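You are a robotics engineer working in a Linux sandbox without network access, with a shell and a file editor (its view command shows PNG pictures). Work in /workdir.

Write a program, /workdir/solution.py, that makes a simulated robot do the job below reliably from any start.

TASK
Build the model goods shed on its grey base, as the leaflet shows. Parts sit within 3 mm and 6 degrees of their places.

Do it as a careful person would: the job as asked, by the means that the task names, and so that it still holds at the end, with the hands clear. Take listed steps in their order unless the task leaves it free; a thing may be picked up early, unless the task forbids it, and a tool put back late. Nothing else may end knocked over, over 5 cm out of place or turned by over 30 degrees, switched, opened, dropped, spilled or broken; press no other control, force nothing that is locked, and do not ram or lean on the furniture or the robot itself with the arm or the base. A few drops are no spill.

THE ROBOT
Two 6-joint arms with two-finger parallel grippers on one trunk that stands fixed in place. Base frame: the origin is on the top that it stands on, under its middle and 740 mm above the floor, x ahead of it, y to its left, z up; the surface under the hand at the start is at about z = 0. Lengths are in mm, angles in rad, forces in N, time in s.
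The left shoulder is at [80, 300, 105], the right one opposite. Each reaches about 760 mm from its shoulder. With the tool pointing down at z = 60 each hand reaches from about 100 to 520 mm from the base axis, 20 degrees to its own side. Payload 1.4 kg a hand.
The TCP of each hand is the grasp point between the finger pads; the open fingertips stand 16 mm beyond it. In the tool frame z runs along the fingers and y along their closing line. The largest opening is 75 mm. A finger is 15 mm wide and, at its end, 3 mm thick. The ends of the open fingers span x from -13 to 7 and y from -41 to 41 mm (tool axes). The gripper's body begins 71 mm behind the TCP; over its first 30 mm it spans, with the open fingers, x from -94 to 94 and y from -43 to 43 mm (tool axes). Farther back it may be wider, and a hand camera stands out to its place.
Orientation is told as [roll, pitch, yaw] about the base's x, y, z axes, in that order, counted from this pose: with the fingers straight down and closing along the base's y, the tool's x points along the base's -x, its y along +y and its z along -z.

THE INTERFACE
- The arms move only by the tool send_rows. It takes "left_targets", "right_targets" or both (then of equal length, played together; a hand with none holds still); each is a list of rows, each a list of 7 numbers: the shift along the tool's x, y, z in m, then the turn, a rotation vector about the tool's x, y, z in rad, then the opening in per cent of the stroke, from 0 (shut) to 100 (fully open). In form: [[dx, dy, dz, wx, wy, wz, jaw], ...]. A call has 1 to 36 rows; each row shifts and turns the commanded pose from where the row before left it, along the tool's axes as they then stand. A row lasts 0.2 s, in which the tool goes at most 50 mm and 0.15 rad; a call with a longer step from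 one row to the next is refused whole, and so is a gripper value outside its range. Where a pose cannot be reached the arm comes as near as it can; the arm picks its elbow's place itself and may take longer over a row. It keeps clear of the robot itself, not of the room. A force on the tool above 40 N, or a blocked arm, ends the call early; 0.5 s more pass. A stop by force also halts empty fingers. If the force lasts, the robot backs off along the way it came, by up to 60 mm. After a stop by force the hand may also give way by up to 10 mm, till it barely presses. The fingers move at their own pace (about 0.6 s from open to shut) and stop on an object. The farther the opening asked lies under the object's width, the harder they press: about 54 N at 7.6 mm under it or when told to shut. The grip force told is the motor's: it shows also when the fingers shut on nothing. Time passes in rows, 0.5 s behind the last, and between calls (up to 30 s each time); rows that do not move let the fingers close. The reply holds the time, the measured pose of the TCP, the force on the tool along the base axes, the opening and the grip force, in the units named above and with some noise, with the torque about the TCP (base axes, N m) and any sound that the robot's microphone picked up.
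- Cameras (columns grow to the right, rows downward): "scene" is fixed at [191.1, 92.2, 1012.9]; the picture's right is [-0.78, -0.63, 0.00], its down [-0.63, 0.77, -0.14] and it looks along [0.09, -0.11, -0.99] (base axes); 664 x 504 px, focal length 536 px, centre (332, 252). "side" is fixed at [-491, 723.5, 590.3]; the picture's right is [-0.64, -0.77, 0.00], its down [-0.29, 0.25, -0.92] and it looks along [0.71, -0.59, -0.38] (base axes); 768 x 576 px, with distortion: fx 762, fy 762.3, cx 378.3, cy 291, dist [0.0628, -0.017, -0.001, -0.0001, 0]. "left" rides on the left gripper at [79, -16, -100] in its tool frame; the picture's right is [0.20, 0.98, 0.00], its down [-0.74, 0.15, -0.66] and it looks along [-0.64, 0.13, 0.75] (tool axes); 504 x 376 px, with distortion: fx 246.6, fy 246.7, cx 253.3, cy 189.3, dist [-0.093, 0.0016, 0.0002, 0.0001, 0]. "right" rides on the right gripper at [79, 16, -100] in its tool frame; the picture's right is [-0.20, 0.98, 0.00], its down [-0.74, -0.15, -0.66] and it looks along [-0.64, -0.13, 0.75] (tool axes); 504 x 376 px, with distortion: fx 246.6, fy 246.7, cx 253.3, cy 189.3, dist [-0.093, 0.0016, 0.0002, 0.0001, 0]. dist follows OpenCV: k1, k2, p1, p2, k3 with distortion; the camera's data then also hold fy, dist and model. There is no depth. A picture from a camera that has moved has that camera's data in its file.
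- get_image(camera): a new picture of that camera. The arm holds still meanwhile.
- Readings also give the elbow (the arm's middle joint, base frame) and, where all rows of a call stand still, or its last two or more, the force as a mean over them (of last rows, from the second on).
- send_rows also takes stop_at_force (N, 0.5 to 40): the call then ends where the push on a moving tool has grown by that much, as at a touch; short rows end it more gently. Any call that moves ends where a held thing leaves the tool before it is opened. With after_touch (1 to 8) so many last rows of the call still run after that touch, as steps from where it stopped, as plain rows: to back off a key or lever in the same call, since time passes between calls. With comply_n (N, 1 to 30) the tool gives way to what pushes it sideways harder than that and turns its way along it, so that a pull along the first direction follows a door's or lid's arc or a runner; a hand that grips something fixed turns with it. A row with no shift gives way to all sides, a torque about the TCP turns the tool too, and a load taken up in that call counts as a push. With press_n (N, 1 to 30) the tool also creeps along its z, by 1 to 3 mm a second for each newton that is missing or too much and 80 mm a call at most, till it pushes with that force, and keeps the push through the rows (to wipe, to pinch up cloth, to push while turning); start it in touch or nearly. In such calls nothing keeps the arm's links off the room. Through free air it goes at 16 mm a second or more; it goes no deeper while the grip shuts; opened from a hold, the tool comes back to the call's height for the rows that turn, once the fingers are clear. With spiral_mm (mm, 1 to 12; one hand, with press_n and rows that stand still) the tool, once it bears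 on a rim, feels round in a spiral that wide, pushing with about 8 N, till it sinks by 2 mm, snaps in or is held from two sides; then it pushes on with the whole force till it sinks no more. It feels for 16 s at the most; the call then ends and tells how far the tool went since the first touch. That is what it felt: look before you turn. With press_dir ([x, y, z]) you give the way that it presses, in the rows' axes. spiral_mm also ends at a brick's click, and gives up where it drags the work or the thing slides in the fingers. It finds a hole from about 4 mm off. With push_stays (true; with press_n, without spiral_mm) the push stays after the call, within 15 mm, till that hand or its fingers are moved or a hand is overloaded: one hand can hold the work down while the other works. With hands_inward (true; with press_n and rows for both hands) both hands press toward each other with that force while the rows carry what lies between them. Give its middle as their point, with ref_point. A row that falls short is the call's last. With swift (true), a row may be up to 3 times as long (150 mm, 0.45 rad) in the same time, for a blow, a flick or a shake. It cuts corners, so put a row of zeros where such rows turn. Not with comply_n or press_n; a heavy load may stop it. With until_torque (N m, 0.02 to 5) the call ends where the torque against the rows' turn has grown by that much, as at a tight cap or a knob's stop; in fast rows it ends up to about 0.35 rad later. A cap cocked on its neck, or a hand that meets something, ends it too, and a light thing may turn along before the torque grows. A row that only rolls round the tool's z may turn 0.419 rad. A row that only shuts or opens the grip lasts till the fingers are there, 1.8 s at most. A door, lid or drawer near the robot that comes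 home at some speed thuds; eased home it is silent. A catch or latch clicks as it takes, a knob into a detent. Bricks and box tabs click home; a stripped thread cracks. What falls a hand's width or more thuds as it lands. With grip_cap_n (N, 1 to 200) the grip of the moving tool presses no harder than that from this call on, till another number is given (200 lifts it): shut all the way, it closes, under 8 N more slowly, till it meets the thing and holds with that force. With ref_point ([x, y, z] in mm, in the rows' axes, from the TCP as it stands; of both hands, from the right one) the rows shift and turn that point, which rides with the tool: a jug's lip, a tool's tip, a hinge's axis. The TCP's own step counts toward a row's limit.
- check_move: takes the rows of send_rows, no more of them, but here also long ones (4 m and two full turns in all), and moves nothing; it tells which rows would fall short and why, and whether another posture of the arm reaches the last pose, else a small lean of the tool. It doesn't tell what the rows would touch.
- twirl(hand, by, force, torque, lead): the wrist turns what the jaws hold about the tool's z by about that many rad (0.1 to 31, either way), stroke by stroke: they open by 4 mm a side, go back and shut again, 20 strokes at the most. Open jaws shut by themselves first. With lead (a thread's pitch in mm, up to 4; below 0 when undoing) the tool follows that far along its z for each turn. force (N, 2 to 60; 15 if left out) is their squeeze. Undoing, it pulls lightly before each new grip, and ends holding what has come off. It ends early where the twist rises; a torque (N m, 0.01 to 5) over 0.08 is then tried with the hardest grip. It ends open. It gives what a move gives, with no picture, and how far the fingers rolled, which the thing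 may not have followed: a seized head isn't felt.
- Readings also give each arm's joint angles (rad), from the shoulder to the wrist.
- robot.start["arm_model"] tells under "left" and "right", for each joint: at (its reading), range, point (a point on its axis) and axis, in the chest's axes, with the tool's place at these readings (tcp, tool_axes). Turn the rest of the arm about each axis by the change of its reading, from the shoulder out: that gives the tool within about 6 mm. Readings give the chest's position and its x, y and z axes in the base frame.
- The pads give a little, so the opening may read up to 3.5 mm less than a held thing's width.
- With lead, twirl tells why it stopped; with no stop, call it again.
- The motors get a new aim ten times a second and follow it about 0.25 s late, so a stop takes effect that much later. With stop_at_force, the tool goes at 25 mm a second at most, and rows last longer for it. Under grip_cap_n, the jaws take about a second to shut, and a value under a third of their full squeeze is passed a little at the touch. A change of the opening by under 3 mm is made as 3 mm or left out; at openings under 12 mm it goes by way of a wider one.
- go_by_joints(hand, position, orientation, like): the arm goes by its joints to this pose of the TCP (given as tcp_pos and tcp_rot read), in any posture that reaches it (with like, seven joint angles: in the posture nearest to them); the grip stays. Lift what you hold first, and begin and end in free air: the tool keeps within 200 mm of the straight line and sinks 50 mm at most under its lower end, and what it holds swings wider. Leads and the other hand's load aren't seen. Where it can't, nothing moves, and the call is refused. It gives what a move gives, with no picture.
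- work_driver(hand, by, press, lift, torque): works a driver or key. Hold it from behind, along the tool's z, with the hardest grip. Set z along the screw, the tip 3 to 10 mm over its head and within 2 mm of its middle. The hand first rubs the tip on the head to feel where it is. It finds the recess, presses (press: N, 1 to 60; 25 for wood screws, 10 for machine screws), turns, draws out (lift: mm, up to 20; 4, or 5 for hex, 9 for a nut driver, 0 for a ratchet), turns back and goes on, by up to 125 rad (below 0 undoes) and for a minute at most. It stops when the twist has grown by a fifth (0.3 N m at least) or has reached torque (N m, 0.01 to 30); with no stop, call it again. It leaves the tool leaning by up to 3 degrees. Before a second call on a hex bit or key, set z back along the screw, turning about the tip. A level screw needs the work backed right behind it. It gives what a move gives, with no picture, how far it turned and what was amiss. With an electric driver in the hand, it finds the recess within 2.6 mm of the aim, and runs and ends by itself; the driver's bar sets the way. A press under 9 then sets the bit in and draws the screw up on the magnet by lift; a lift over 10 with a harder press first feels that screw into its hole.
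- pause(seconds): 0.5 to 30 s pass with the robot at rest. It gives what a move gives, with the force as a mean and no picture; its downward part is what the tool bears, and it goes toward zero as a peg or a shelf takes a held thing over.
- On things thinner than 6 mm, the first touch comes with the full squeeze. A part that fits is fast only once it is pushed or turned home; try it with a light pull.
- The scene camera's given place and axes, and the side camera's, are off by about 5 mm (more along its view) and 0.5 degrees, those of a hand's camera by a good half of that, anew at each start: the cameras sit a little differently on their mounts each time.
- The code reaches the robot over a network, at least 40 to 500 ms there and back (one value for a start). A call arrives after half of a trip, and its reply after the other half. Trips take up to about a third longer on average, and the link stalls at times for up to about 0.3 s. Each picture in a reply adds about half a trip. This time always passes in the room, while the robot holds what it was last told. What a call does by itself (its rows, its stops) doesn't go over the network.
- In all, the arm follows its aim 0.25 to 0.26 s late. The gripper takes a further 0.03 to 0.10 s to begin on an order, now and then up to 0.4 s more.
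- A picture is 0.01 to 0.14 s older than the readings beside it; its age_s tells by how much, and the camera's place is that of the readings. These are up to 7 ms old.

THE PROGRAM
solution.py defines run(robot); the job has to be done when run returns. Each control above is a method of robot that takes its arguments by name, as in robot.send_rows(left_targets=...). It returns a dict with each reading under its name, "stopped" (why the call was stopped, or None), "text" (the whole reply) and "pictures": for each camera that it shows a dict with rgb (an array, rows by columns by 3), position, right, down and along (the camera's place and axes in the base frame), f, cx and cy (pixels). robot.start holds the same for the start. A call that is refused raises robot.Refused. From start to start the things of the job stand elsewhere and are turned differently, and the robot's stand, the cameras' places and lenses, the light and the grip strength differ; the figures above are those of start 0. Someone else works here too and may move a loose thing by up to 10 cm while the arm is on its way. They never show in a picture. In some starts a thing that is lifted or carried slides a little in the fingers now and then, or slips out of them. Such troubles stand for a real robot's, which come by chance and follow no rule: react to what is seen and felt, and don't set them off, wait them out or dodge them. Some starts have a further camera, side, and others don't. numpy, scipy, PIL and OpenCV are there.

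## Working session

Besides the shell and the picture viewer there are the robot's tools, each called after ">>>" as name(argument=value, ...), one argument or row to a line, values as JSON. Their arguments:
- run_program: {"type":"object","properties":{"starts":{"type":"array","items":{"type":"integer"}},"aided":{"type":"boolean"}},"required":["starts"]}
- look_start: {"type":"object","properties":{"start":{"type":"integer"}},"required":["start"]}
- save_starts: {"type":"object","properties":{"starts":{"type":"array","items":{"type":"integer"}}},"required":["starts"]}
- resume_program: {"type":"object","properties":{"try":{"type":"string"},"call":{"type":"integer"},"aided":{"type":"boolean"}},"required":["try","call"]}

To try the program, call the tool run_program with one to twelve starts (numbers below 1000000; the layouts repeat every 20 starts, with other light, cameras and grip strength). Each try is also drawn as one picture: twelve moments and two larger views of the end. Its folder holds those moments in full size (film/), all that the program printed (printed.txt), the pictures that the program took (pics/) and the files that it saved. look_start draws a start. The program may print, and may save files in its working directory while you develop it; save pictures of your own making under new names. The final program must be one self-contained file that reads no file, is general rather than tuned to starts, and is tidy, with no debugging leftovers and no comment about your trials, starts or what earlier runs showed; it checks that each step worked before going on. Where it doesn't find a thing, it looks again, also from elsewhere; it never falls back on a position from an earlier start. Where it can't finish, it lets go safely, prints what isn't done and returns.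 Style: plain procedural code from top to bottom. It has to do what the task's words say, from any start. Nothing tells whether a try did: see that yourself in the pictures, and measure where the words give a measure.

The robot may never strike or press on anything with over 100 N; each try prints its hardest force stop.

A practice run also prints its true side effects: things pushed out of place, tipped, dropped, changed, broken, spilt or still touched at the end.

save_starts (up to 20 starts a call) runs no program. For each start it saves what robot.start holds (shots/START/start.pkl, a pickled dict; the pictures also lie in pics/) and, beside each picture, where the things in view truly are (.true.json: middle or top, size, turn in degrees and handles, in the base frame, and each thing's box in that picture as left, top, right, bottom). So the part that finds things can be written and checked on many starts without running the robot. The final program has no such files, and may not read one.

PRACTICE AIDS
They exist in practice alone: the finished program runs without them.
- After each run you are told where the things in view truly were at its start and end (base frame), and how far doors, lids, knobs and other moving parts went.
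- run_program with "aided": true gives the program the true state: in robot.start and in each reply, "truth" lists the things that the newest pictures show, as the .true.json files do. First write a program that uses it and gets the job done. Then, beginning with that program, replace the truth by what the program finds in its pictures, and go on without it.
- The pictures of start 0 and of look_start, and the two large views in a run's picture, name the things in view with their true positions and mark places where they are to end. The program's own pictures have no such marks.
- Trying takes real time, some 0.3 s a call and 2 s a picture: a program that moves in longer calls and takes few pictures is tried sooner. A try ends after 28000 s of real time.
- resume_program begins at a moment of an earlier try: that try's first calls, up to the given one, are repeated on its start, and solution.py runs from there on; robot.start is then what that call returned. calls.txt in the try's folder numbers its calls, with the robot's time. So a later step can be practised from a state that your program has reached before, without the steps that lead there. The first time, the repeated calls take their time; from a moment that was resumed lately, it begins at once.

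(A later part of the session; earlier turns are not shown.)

```bash
cd /workdir; ls; ls dev dev/src; wc -l dev/src/*.py dev/*.py; cat dev/build.sh
```

```text
dev
pics
runs
shots
solution.py
start0
v
dev:
__pycache__
a.txt
b.txt
build.sh
bundle.py
camu.py
core.py
dv.py
expl.py
g9.pkl
g9b.pkl
g9c.pkl
kin.py
lab.py
old
par.json
par2.json
parts.tpl
reg.pkl
regen.py
s9.pkl
sca.pkl
scb.pkl
shp.py
src
t1.py
t2.py
t3.py
t4.py
t5.py

dev/src:
a_math.py
b_shapes.py
c_parts.py
d_map.py
e_vision.py
f_arms.py
g_plan.py
h_find.py
h_look.py
i_grasp.py
    85 dev/src/a_math.py
   106 dev/src/b_shapes.py
    99 dev/src/c_parts.py
   107 dev/src/d_map.py
   232 dev/src/e_vision.py
   207 dev/src/f_arms.py
   124 dev/src/g_plan.py
    99 dev/src/h_find.py
    18 dev/src/h_look.py
    57 dev/src/i_grasp.py
    45 dev/bundle.py
    31 dev/camu.py
   898 dev/core.py
    91 dev/dv.py
    96 dev/expl.py
    48 dev/kin.py
    81 dev/lab.py
     3 dev/regen.py
   120 dev/shp.py
    23 dev/t1.py
    10 dev/t2.py
    14 dev/t3.py
    12 dev/t4.py
     7 dev/t5.py
  2613 total
#!/bin/bash
cat /workdir/dev/src/[a-z]_*.py > /workdir/dev/core.py
```

```bash
cd /workdir/dev/src; cat a_math.py b_shapes.py c_parts.py
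```

```text
"""Builds the model goods shed as its leaflet shows. Lengths are in mm, angles in rad.

The fixed camera finds the parts. The hand cameras then fit solid models of the parts to the
edges in their pictures, which tells where the hand, the held part and its seat truly are.
"""
import itertools

import cv2
import numpy as np
from scipy.spatial import ConvexHull
from scipy.spatial.transform import Rotation

DEG = np.pi / 180
RANDOM = np.random.default_rng(1)


# ---------------------------------------------------------------- poses

def rotation(vector):
    return cv2.Rodrigues(np.asarray(vector, float))[0]


def rotation_vector(R):
    return Rotation.from_matrix(R).as_rotvec()


def pose(R, p=(0, 0, 0)):
    T = np.zeros(np.shape(R)[:-2] + (4, 4))
    T[..., :3, :3], T[..., :3, 3], T[..., 3, 3] = R, p, 1
    return T


def turn(axis, angles):
    """The poses that are turned by these angles about the axis "x", "y" or "z"."""
    i, j = {"x": (1, 2), "y": (2, 0), "z": (0, 1)}[axis]
    T = np.zeros(np.shape(angles) + (4, 4)) + np.eye(4)
    T[..., i, i] = T[..., j, j] = np.cos(angles)
    T[..., j, i], T[..., i, j] = np.sin(angles), -np.sin(angles)
    return T


def at(x=0.0, y=0.0, z=0.0, yaw=0.0):
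    T = turn("z", yaw)
    T[..., 0, 3], T[..., 1, 3], T[..., 2, 3] = x, y, z
    return T


def inverse(T):
    return np.linalg.inv(T)


def apply(T, points):
    return np.asarray(points, float) @ np.swapaxes(T[..., :3, :3], -1, -2) + T[..., None, :3, 3]


def nudge(six):
    """The pose of a shift and a turn."""
    return pose(rotation(six[3:]), six[:3])


def offset(A, B):
    """The shift and turn that lead from pose A to pose B, in the axes of A."""
    D = inverse(A) @ B
    return np.r_[D[:3, 3], rotation_vector(D[:3, :3])]


def yaw_of(T):
    return np.arctan2(T[1, 0] - T[0, 1], T[0, 0] + T[1, 1])


def lean_of(T):
    return np.arccos(np.clip(T[2, 2], -1, 1))


def spread(x, y, z, roll, pitch, yaw):
    """The covariance of a pose, from deviations in mm and degrees."""
    return np.diag(np.square([x, y, z, roll * DEG, pitch * DEG, yaw * DEG]))


def length(v):
    return np.linalg.norm(v, axis=-1)


def unit(v):
    return v / np.maximum(length(v), 1e-9)[..., None]


# ---------------------------------------------------------------- solid models

# The usual colour of each paint on a face that looks up, and on an upright face.
PAINTS = {
    "table": ((224, 184, 154), (224, 184, 154)),
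    "mat": ((105, 110, 76), (105, 110, 76)),
    "stone": ((170, 137, 114), (54, 37, 22)),
    "hole": ((76, 56, 42), (36, 24, 16)),
    "step": ((222, 175, 129), (120, 85, 55)),
    "rack": ((152, 100, 53), (71, 38, 11)),
    "post": ((76, 44, 29), (34, 12, 4)),
    "brick": ((150, 58, 34), (92, 28, 12)),
    "cream": ((203, 157, 118), (122, 87, 53)),
    "green": ((70, 72, 36), (40, 38, 12)),
    "pane": ((90, 62, 44), (62, 39, 24)),
    "beam": ((148, 93, 46), (52, 24, 5)),
    "slate": ((75, 61, 56), (44, 31, 26)),
    "ridge": ((169, 69, 32), (98, 26, 8)),
    "lead": ((102, 79, 68), (58, 39, 29)),
    "zinc": ((190, 150, 120), (120, 89, 62)),
    "lid": ((88, 72, 68), (60, 46, 42)),
    "flue": ((128, 90, 56), (90, 60, 35)),
    "soot": ((72, 38, 24), (40, 22, 12)),
    "clay": ((195, 92, 40), (107, 36, 7)),
    "blue": ((75, 83, 99), (36, 36, 45)),
    "paper": ((202, 166, 139), (202, 166, 139)),
    "print": ((132, 101, 79), (132, 101, 79)),
    "ink": ((70, 49, 37), (70, 49, 37)),
    "finger": ((52, 36, 27), (46, 31, 22)),
}
PAINT_NAMES = list(PAINTS)
PAINT_COLOURS = np.array(list(PAINTS.values()), float)


def solid(points, paint):
    """The convex solid round these points."""
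    points = np.array(points, float)
    hull = ConvexHull(points)
    planes = hull.equations[np.unique(hull.equations.round(4) + 0.0, axis=0, return_index=True)[1]]
    corners = points[hull.vertices]
    lies_on = np.abs(corners @ planes[:, :3].T + planes[:, 3]) < 0.02
    edges = [(corners[i], corners[j]) for i, j in itertools.combinations(range(len(corners)), 2)
             if (lies_on[i] & lies_on[j]).sum() > 1]
    return {"planes": planes, "paint": PAINT_NAMES.index(paint), "edges": edges, "corners": corners}


def box(xs, ys, zs, paint):
    return solid(list(itertools.product(xs, ys, zs)), paint)


def block(x, y, zs, paint):
    """A box of this length and width, centred on the z axis."""
    return box((-x / 2, x / 2), (-y / 2, y / 2), zs, paint)


def drum(radius, zs, paint, x=0.0, y=0.0, sides=20):
    turns = np.arange(sides) * 2 * np.pi / sides
    return solid([(x + radius * np.cos(a), y + radius * np.sin(a), z) for a in turns for z in zs], paint)


def prism(xs, section, paint):
    """A section in y and z, mirrored in y and drawn out along x."""
    return solid([(x, side * y, z) for x in xs for y, z in section for side in (-1, 1)], paint)


def plate(outline, thickness, paint):
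    """An outline in x and z, made thick along y."""
    return solid([(x, y, z) for x, z in outline for y in (-thickness / 2, thickness / 2)], paint)


def pierced(xs, ys, zs, holes, floor, paint, floor_paint="hole"):
    """A slab with oblong holes (x0, x1, y0, y1) that reach down to the floor, as boxes."""
    solids = [box(xs, ys, (zs[0], floor), paint)]
    cuts = sorted({*ys, *(y for hole in holes for y in hole[2:])})
    for y0, y1 in zip(cuts, cuts[1:]):
        gaps = sorted(x for hole in holes if hole[2] <= y0 < hole[3] for x in hole[:2])
        ends = [xs[0], *gaps, xs[1]]
        solids += [box(span, (y0, y1), (floor, zs[1]), paint) for span in zip(ends[::2], ends[1::2])]
    return solids + [box(hole[:2], hole[2:], (floor, floor + 0.05), floor_paint) for hole in holes]


def along_edges(solids, pitch):
    """Points strewn along the edges of solids, each with its edge's direction and number."""
    strewn = []
    for number, (a, b) in enumerate(edge for s in solids for edge in s["edges"]):
        count = int(length(b - a) / pitch + 0.3)
        strewn += [(*(a + (b - a) * (k + 0.5) / count), *unit(b - a), number) for k in range(count)]
    return np.reshape(strewn, (-1, 7))


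def shape(solids, hulls=None, pitch=1.5):
    """Packs solids for ray casting and for fitting. The hulls are plainer solids to keep clear of."""
    width = max(len(s["planes"]) for s in solids)
    planes = np.tile([0, 0, 0, -1.0], (len(solids), width, 1))
    for i, s in enumerate(solids):
        planes[i, :len(s["planes"])] = s["planes"]
    strewn = along_edges(solids, pitch)
    outside = (np.einsum("nc,skc->nsk", strewn[:, :3], planes[..., :3]) + planes[..., 3]).max(2).min(1) > -0.02
    corners = np.concatenate([s["corners"] for s in solids])
    low, high = corners.min(0), corners.max(0)
    hulls = [box(*zip(low, high), "lead")] if hulls is None else hulls
    return {"planes": planes, "paints": np.array([s["paint"] for s in solids]), "strewn": strewn[outside],
            "low": low, "high": high, "hulls": [s["planes"] for s in hulls],
            "outline": np.concatenate([along_edges(hulls, 16.0)[:, :3], *(s["corners"] for s in hulls)])}


# ---------------------------------------------------------------- the kit

FINGER_SECTIONS = [(13.7, 7, -4, -0.3, 2.5), (0.2, 7.5, -15.8, -0.5, 4.5), (-13.5, 7.5, -27.9, 0.3, 7),
                   (-57.7, 7.6, -68.0, 3.2, 25.0), (-62.0, 7.6, -90.0, 3.2, 25.0)]  # z, front, back, inside, outside
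SOCKETS = [(x, y) for x in (-78, -10, 58) for y in (-40, 40)]
RACK_HOLES = [(x, y) for x in (-25, 25) for y in (-48, 0, 48)]
RACK_SLOTS = {"door": (-69, -48), "window 1": (-23, -48), "window 2": (23, -48), "plain": (69, -48),
              "partition": (-69, 42), "gable 1": (0, 42), "gable 2": (69, 42)}
DECK = 18.0


def finger(side):
    solids = [solid([(x, side * y, z) for z, *xy in pair for x in xy[:2] for y in xy[2:]], "finger")
              for pair in zip(FINGER_SECTIONS, FINGER_SECTIONS[1:])]
    form = shape(solids + [box((-90, 9), sorted((-60 * side, 25 * side)), (-100, -60), "finger")])
    return {**form, "strewn": form["strewn"][form["strewn"][:, 2] > -45]}


def oblongs(middles, x_size, y_size):
    return [(x - x_size / 2, x + x_size / 2, y - y_size / 2, y + y_size / 2) for x, y in middles]


def base():
    slab = pierced((-101.9, 101.9), (-61.9, 61.9), (0, DECK), oblongs(SOCKETS, 16.7, 16.7), 4, "stone")
    return shape(slab + [box((-63.9, -24.2), (-57.9, -48.7), (DECK, 20), "step")], [block(204, 124, (0, DECK), "stone")])


def wall_rack():
    slots = list(RACK_SLOTS.values())
    return shape(pierced((-81.9, 81.9), (-85, 85), (0, 13.7), oblongs(slots[:4], 7.6, 61.1) + oblongs(slots[4:], 7.6, 73.3), 4, "rack"))


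def post():
    core = [(4.3, 14), (4.3, 70), (3.9, 74.5)]
    ribs = [(3.5, 14), (3.5, 70), (5, 74.5)]
    solids = [block(2 * 8, 2 * 8, (0, 14), "post"), solid([(a * w, b * w, z) for w, z in core for a in (-1, 1) for b in (-1, 1)], "post")]
    return shape(solids + [solid([(a * x, b * y, z) for w, z in ribs for x in (w, 8) for y in (w, 8)], "post")
                           for a in (-1, 1) for b in (-1, 1)])


def panel(*joinery):
    return shape([block(58.8, 5.5, (0, 61), "cream"), block(55.9, 5.5 + 0.1, (0, 59.2), "brick"), *joinery])


def notched(half, eaves, peak, notch, floor, thickness, paint):
    """The solids of a gable-shaped plate with a notch in its peak."""
    wall = [(side * x, z) for x, z in ((half, 0), (half, eaves), (notch, floor)) for side in (-1, 1)]
    horns = [[(side * half, eaves), (side * notch, peak), (side * notch, eaves)] for side in (-1, 1)]
    return [plate(outline, thickness, paint) for outline in (wall, *horns)]


def gable(facing):
    hull = plate([(side * x, z) for x, z in ((35.5, 0), (35.5, 71.3), (5.5, 92.2)) for side in (-1, 1)], 6, "cream")
    return shape(notched(35.4, 71.2, 92.2, 5.5, 80, 5.5, "cream") + facing, [hull])


def roof():
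    slopes = [solid([(x, a * y, z) for x in (-82, 82) for y, z in ((56.2, 4.2), (54, 0), (0, 43.1), (0, 39.7))], "slate") for a in (-1, 1)]
    ridge = [prism(xs, ((6, 39.1), (6, 47.8), (3.2, 50.3)), "ridge") for xs in ((-82, -62), (-36, 36), (62, 82))]
    collars = [part for x, dx, dy in ((-47, 14.9, 10.9), (50, 13.9, 13.9))
               for part in pierced((x - dx, x + dx), (-dy, dy), (34, 52.1), oblongs([(x, 0)], 2 * dx - 6.7, 2 * dy - 6.7), 43.2, "lead", "lead")]
    hulls = [prism((-82, 82), ((56, 0), (56, 3), (0, 42)), "slate"), block(164, 12, (38, 50), "ridge")]
    return shape(slopes + ridge + collars, hulls + [box((x - 14, x + 14), (-14, 14), (34, 52), "lead") for x in (-49, 49)])


def leaflet():
    def patch(ys, heights, proud, paint):
        return solid(apply(turn("y", 30 * DEG), list(itertools.product((-proud, 1), ys, heights))), paint)

    sketches = [patch((y - 30, y + 30), (h - 18, h + 18), 0.1, "print") for y in (-150, -50, 50, 150) for h in (38, 125, 213)]
    return shape([patch((-211, 211), (0, 303), 0, "paper"), patch((-196, -106), (18, 72), 0.2, "ink"),
                  patch((-85, -10), (22, 72), 0.2, "ink"), *sketches],
                 [plate([(-6, 0), (146, 266), (250, 0)], 434, "paper")], pitch=50.0)


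FINGERS = {side: finger(side) for side in (-1, 1)}
FORMS = {
    "mat": shape([block(326, 640, (0.7 - 0.3, 0.7), "mat")], pitch=4.0),
    "leaflet": leaflet(),
    "base": base(),
    "post rack": shape(pierced((-41.9, 41.9), (-67.8, 67.8), (0, 13.7), oblongs(RACK_HOLES, 18.1, 18.1), 4, "rack")),
    "wall rack": wall_rack(),
    "post": post(),
    "plain": panel(),
    "window": panel(block(26.3, 5.9, (25.2, 49.7), "pane"), block(29.5, 9, (22.7, 25.2), "cream")),
    "door": panel(block(29.6, 6.2, (0, 38.8), "green"), block(33.9, 11, (38.8, 42.2), "cream")),
    "gable": gable(notched(34, 70.1, 89.7, 5.7, 76.7, 5.5 + 0.1, "brick")),
    "partition": gable([]),
    "beam": shape([prism((-76, 76), ((5, 0), (5, 11.4), (0, 15)), "beam")]),
    "roof": roof(),
    "chimney": shape([block(19.7, 19.7, (0, 8.5), "cream"), block(19.7 + 0.1, 19.7 + 0.1, (8.5, 32.6), "brick"), block(21.8, 21.8, (32.6, 41.3), "cream"),
                      drum(6.4, (41.3, 41.3 + 0.05), "flue")]),
    "vent": shape([block(22, 14.3, (0, 25), "zinc"), block(18.1, 14.3 + 0.1, (10.8, 21.6), "pane"),
                   solid([(a * x, b * y, z) for x, y, z in ((12.4, 8.5, 25), (6, 0, 31.4)) for a in (-1, 1) for b in (-1, 1)], "lid")]),
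    "barrel": shape([drum(10.7, (0, 29), "blue")]),
    "pot": shape([drum(6.1, (0, 19.9), "clay"), drum(6.7, (19.9, 22), "clay"), drum(4.4, (22, 22 + 0.05), "soot")]),
}
```

```bash
cd /workdir/dev/src; cat d_map.py e_vision.py
```

```text
# ---------------------------------------------------------------- the map

# Every thing, arm and camera is a frame with a pose in its parent. COV tells how sure all these
# poses are: each frame has six rows in it, and so has each set of an arm's joint errors.
FRAMES = {}
COV = np.zeros((300, 300))


def put(name, T, cov, parent=None, form=None):
    """Enters a frame anew, forgetting what was known of its pose."""
    frame = FRAMES.setdefault(name, {"rows": slice(6 * len(FRAMES), 6 * len(FRAMES) + 6), "form": form})
    rows = frame["rows"]
    frame.update(T=T, parent=parent, gain=np.eye(len(COV))[rows], errors=np.zeros(6), absent=False, sure=False)
    COV[rows, :] = COV[:, rows] = 0
    COV[rows, rows] = cov


def loosen(name, cov):
    rows = FRAMES[name]["rows"]
    COV[rows, rows] += cov


def lineage(name):
    return [name] + lineage(FRAMES[name]["parent"]) if name else []


def where(name, seen_from=None):
    frame = FRAMES[name]
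    T = where(frame["parent"]) @ frame["T"] if frame["parent"] else frame["T"]
    return inverse(where(seen_from)) @ T if seen_from else T


def things():
    return [name for name, frame in FRAMES.items() if frame["form"] and not any(FRAMES[other]["absent"] for other in lineage(name))]


def family(name):
    """A thing and all that stands on it."""
    return [other for other in things() if name in lineage(other)]


def scenery():
    """The things that do not ride on a hand."""
    return [name for name in things() if not set(lineage(name)) & set(HANDS)]


def kind_of(name):
    return name.rstrip(" 0123456789")


def rates(name, seen_from=None):
    """How the pose of a frame, as seen from another, changes with each row of the map."""
    total = np.zeros((6, len(COV)))
    for other in set(lineage(name)) ^ set(lineage(seen_from)):
        X = where(name, other)
        back = X[:3, :3].T
        carried = np.block([[back, back @ np.cross(np.eye(3), X[:3, 3]).T], [np.zeros((3, 3)), back]])
        total += (1 if other in lineage(name) else -1) * carried @ FRAMES[other]["gain"]
    return total


def doubt(name, seen_from=None):
    """The deviations of the pose of a frame, as seen from another."""
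    A = rates(name, seen_from)
    return np.sqrt(np.diag(A @ COV @ A.T))


def hang(name, parent):
    """From now on the frame moves with this parent."""
    A, rows = rates(name, parent), FRAMES[name]["rows"]
    COV[rows, :] = A @ COV
    COV[:, rows] = COV @ A.T
    FRAMES[name].update(T=where(name, parent), parent=parent)


def correct(step):
    """Nudges all frames and joint errors by their rows of this step."""
    for frame in FRAMES.values():
        frame["T"] = frame["T"] @ nudge(step[frame["rows"]])
        frame["errors"] = frame["errors"] + step[frame["rows"]]
    for hand in HANDS:
        place_arm(hand)


def learn(A, misses, cov):
    """Takes in that the quantities with the rates A are larger by these misses than mapped."""
    gain = COV @ A.T @ np.linalg.inv(A @ COV @ A.T + cov)
    COV[:] -= gain @ A @ COV
    COV[:] = (COV + COV.T) / 2
    correct(gain @ misses)


def settle(name, T, deviations, seen_from=None):
    """Takes in that a frame has this pose, within these deviations in its own axes."""
    learn(rates(name, seen_from), offset(where(name, seen_from), T), spread(*deviations))


def remember():
    return COV.copy(), {name: dict(frame) for name, frame in FRAMES.items()}


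def recall(memory):
    COV[:] = memory[0]
    for name, frame in memory[1].items():
        FRAMES[name].update(frame)


# ---------------------------------------------------------------- pictures and rays

POINT_DOUBT, LINE_DOUBT = 0.55, 0.2  # pixels
TONE_AXES = np.array([[0.58, 0.58, 0.58], [2.13, -2.13, 0], [1.23, 1.23, -2.46]], np.float32).T
GAMMA = 1.7  # on this scale of brightness a blurred edge is steepest where it truly lies
MODEL_DOUBT = spread(0.08, 0.08, 0.08, 0.05, 0.05, 0.05)


def camera_pose(picture):
    left, _, right = np.linalg.svd(np.c_[picture["right"], picture["down"], picture["along"]])
    return pose(left @ right, picture["position"])


def make_view(name, picture):
    rgb = picture["rgb"].astype(np.float32)
    return {"camera": name, "rgb": rgb, "size": np.array(rgb.shape[1::-1]), "slopes": {},
            "focal": np.array([picture["f"], picture.get("fy", picture["f"])]),
            "centre": np.array([picture["cx"], picture["cy"]]),
            "dist": np.array(picture.get("dist", np.zeros(5)), float)}


def distort(view, xy):
    k1, k2, p1, p2, k3 = view["dist"]
    x, y = xy[..., 0], xy[..., 1]
    r2 = np.minimum(x * x + y * y, 3.0)
    gain = 1 + r2 * (k1 + r2 * (k2 + r2 * k3))
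    return np.stack([x * gain + 2 * p1 * x * y + p2 * (r2 + 2 * x * x),
                     y * gain + 2 * p2 * x * y + p1 * (r2 + 2 * y * y)], -1)


def project(view, points):
    """The pixels of points that are given in the camera's axes."""
    return distort(view, points[..., :2] / np.maximum(points[..., 2:], 1.0)) * view["focal"] + view["centre"]


def rays(view, pixels):
    """The directions, in the camera's axes and with z = 1, of these pixels."""
    wanted = (pixels - view["centre"]) / view["focal"]
    xy = wanted.copy()
    for _ in range(12):
        xy += wanted - distort(view, xy)
    return np.concatenate([xy, np.ones_like(xy[..., :1])], -1)


def cast(C, directions, names):
    """What rays from the camera pose C meet first: depth, index into names and usual colour."""
    count = len(directions)
    falling = directions @ C[2, :3]
    depth = np.where(falling < -1e-3, (-0.3 - C[2, 3]) / np.minimum(falling, -1e-3), 1e4)
    owner, paint, upward = np.full(count, -1), np.zeros(count, int), np.ones(count)
    for index, name in enumerate(names):
        form, T = FRAMES[name]["form"], where(name)
        local = inverse(T) @ C
        origin, ways = local[:3, 3], directions @ local[:3, :3].T + 1e-9
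        a, b = (form["low"] - 0.1 - origin) / ways, (form["high"] + 0.1 - origin) / ways
        enter, leave = np.minimum(a, b).max(1), np.maximum(a, b).min(1)
        near = np.flatnonzero((enter < leave) & (leave > 0) & (enter < depth))
        if not len(near):
            continue
        normals = form["planes"][..., :3]
        rate = (ways[near] @ normals.reshape(-1, 3).T).reshape(len(near), *normals.shape[:2]) + 1e-12
        reach = -(normals @ origin + form["planes"][..., 3]) / rate
        entering = np.where(rate < 0, reach, -1e9)
        enter = entering.max(2)
        enter[(enter > np.where(rate > 0, reach, 1e9).min(2)) | (enter < 0)] = 1e9
        first, each = enter.argmin(1), np.arange(len(near))
        hit = enter[each, first] < depth[near]
        face, chosen = entering[each, first].argmax(1)[hit], near[hit]
        depth[chosen], owner[chosen] = enter[each, first][hit], index
        paint[chosen] = form["paints"][first[hit]]
        upward[chosen] = normals[first[hit], face] @ T[2, :3]
    lit = np.clip(upward * 2, 0, 2).round()[:, None] / 2
    return depth, owner, PAINT_COLOURS[paint, 0] * lit + PAINT_COLOURS[paint, 1] * (1 - lit)


def tone(rgb):
    """Colours as brightness and two hues, on a scale where a step is the same in light and shade."""
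    return np.log(rgb + 25.0) @ TONE_AXES


def expected_edges(view, names, spacing=3.0):
    """The edge points of these things that the camera should see, with the colours on either side."""
    C, everything = where(view["camera"]), things()
    found = []
    for index, name in enumerate(names):
        strewn, T = FRAMES[name]["form"]["strewn"], inverse(C) @ where(name)
        seen = apply(T, strewn[:, :3])
        pixels = project(view, seen)
        along = project(view, seen + 0.5 * strewn[:, 3:6] @ T[:3, :3].T) - pixels
        keep = (seen[:, 2] > 15) & (pixels > 3).all(1) & (pixels < view["size"] - 4).all(1)
        keep &= length(along) * seen[:, 2] > 0.08 * view["focal"][0]
        found.append(np.c_[np.full(len(seen), index), strewn[:, :3], seen, pixels, unit(along)[:, ::-1] * (1, -1), strewn[:, 6]][keep])
    found = np.concatenate(found)
    cells = np.c_[found[:, 0], found[:, 7:9] // spacing, found[:, 6] // 4, np.abs(found[:, 9]) // 0.25]
    found = found[np.unique(cells.astype(int) @ [10 ** 11, 10 ** 8, 10 ** 5, 10, 1], return_index=True)[1]]
    found = found[cast(C, found[:, 4:7] / found[:, 6:7], everything)[0] > found[:, 6] - 0.4]
    pixels, across = found[:, 7:9], found[:, 9:11]
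    steps = np.array([-2.2, -0.15, 0.15, 2.2])[:, None, None]
    _, owner, colour = cast(C, rays(view, (pixels + steps * across).reshape(-1, 2)), everything)
    owner, colour = owner.reshape(4, -1), colour.reshape(4, -1, 3)
    jumps = length(np.diff(colour, axis=0))
    own = np.array([everything.index(name) for name in names])[found[:, 0].astype(int)]
    strength = length(tone(colour[2]) - tone(colour[1]))
    keep = (strength > 0.6) & (jumps[1] > 2.5 * np.maximum(jumps[0], jumps[2])) & (owner[1:3] == own).any(0)
    _, line, crowd = np.unique(found[keep, 0] * 1e4 + found[keep, 11], return_inverse=True, return_counts=True)
    return {"names": names, "index": found[keep, 0].astype(int), "points": found[keep, 1:4],
            "doubt": np.sqrt(POINT_DOUBT ** 2 + crowd[line] * LINE_DOUBT ** 2),
            "across": across[keep], "before": colour[1, keep], "after": colour[2, keep]}


def edge_pixels(view, edges):
    """The pixels of the edge points, and how they move with small nudges of their things."""
    names, each = edges["names"], np.arange(len(edges["index"]))
    T = np.array([where(name, view["camera"]) for name in names])[edges["index"]]
    seen = apply(T, edges["points"][:, None])[:, 0]
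    pixels = project(view, seen)
    shifts = np.stack([(project(view, seen + 0.01 * T[:, :3, k]) - pixels) / 0.01 for k in range(3)], -1)
    moves = np.zeros((len(each), len(names), 2, 6))
    moves[each, edges["index"]] = np.concatenate([shifts, np.cross(edges["points"][:, None], shifts)], -1)
    return pixels, moves.transpose(0, 2, 1, 3).reshape(len(each), 2, 6 * len(names))


def freedom(view, names):
    """How far these things may be off in the picture, as a root of their covariance, and the
    step of the map that goes with each of its columns."""
    A = np.concatenate([rates(name, view["camera"]) for name in names])
    root = np.linalg.cholesky(A @ COV @ A.T + np.kron(np.eye(len(names)), MODEL_DOUBT))
    return A, root, COV @ np.linalg.solve(root, A).T


def sample(image, pixels):
    pixels = pixels.astype(np.float32)
    return cv2.remap(image, pixels[..., 0], pixels[..., 1], cv2.INTER_LINEAR, borderMode=cv2.BORDER_REPLICATE)


def slopes(view, blur):
    """The change of tone along x and y over about four blur widths."""
    if blur not in view["slopes"]:
        soft = cv2.GaussianBlur(tone(view["rgb"]), (0, 0), blur)
        view["slopes"][blur] = [cv2.Sobel(soft, cv2.CV_32F, dx, 1 - dx, scale=np.hypot(blur, 1.2) * 2.5 / 8) for dx in (1, 0)]
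    return view["slopes"][blur]


def likeness(change, wanted):
    """From 0 to 1: how well changes of tone match the wanted ones in direction and size."""
    size = length(wanted)
    along = (change * wanted).sum(-1) / size
    aside = np.maximum((change * change).sum(-1) - along * along, 0)
    return np.clip(along / (0.6 * size), 0, 1) / (1 + aside / (0.2 + 0.12 * along * along))


def search(view, names):
    """The step of the map, within its doubt, that brings these things roughly onto the picture."""
    edges = expected_edges(view, names, 5.0)
    if len(edges["index"]) < 8:
        return np.zeros(len(COV))
    weights = 1 / np.sqrt(np.bincount(edges["index"])[edges["index"]] + 30.0)
    some = RANDOM.choice(len(weights), min(len(weights), 220), replace=False, p=weights / weights.sum())
    edges = {key: value if key == "names" else value[some] for key, value in edges.items()}
    pixels, moves = edge_pixels(view, edges)
    _, root, steps = freedom(view, names)
    moves = moves.reshape(-1, len(root)) @ root
    _, sizes, axes = np.linalg.svd(moves / np.sqrt(len(pixels)), full_matrices=False)
    axes, sizes = axes[sizes > 0.25], sizes[sizes > 0.25]
    if not (sizes > 0.8).any():
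        return np.zeros(len(COV))
    moves, wanted = moves @ axes.T, (tone(edges["after"]) - tone(edges["before"])).astype(np.float32)
    across = edges["across"].astype(np.float32)
    tries = RANDOM.normal(size=(1200, len(sizes))) * np.where(np.arange(len(sizes)) < 3, 1.3, 0.6)
    tries[0] = 0
    for blur in (4.0, 4.0, 2.5, 2.5, 1.5, 1.5, 1.0):
        if blur > 1.5 and blur > 0.8 * sizes[0]:
            continue
        spots = pixels + (tries @ moves.T).reshape(len(tries), -1, 2)
        dx, dy = slopes(view, blur)
        change = sample(dx, spots) * across[:, :1] + sample(dy, spots) * across[:, 1:]
        score = likeness(change, wanted).mean(1) - 0.004 * (tries ** 2).sum(1)
        best = tries[np.argsort(-score)[:12]]
        tries = np.repeat(best, 30, axis=0)
        tries += RANDOM.normal(size=tries.shape) * np.minimum(0.55 * blur / sizes, 0.6)
        tries[::30] = best
    return steps @ axes.T @ best[0]


def measure(view, edges, pixels, reach):
    """For each edge point, how far across it the picture's own edge lies, and how alike that is."""
    across, steps = edges["across"], np.arange(-reach - 2, reach + 2.1, 0.5)
    spots = pixels[:, None] + steps[:, None] * across[:, None]
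    along = across[:, None, ::-1] * (1, -1)
    line = sum(sample(view["rgb"], spots + k * along) for k in (-1.3, 0, 1.3)) / 3
    tones, line = tone(line), (line / 255) ** GAMMA
    alike = likeness(tones[:, 8:] - tones[:, :-8], (tone(edges["after"]) - tone(edges["before"]))[:, None])
    rise, way = line[:, 4:] + line[:, 3:-1] - line[:, 1:-3] - line[:, :-4], unit(line[:, 8:] - line[:, :-8])
    before, middle, after = [(rise[:, k:k + way.shape[1]] * way).sum(2) for k in (1, 2, 3)]
    worth = alike * ((middle >= before) & (middle > after))
    worth *= np.clip(middle / ((middle * alike).max(1, keepdims=True) + 1e-4), 0, 1) ** 0.5
    steps, each = steps[4:-4], np.arange(len(pixels))
    k = (worth * np.exp(-0.5 * (steps / (0.6 * reach)) ** 2)).argmax(1)
    between = 0.5 * (before - after)[each, k] / np.minimum((before - 2 * middle + after)[each, k], -1e-3)
    return steps[k] + 0.5 * np.clip(between, -1, 1), worth[each, k]


def fit(view, names):
    """Corrects the map till the edges of these things lie on the picture's.

    Returns, for each thing, how many edge points should show and which share of them does.
    """
    before, done = remember(), search(view, names)
    correct(done)
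    for reach, softness in ((5.0, 1.5), (3.5, 0.8), (2.5, 0.5)):
        edges = expected_edges(view, names)
        if not len(edges["index"]):
            recall(before)
            return {name: (0, 0.0) for name in names}
        pixels, moves = edge_pixels(view, edges)
        misses, worth = measure(view, edges, pixels, reach)
        A, root, steps = freedom(view, names)
        moves = np.einsum("nc,nck->nk", edges["across"], moves)
        wanted, moves = misses + moves @ (A @ done), moves @ root
        for width in softness * np.array([3, 2, 1.4, 1, 1]):
            weights = (worth / edges["doubt"] / (1 + (misses / width) ** 2)) ** 2
            known = np.eye(len(root)) + (moves.T * weights) @ moves
            best = np.linalg.solve(known, moves.T @ (weights * wanted))
            misses = wanted - moves @ best
        correct(steps @ best - done)
        done = steps @ best
    COV[:] -= steps @ (np.eye(len(root)) - np.linalg.inv(known)) @ steps.T
    counts = np.bincount(edges["index"], minlength=len(names))
    shown = np.bincount(edges["index"], (np.abs(misses) < 1.0) & (worth > 0.3), len(names))
    return dict(zip(names, zip(counts, shown / np.maximum(counts, 1))))
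```

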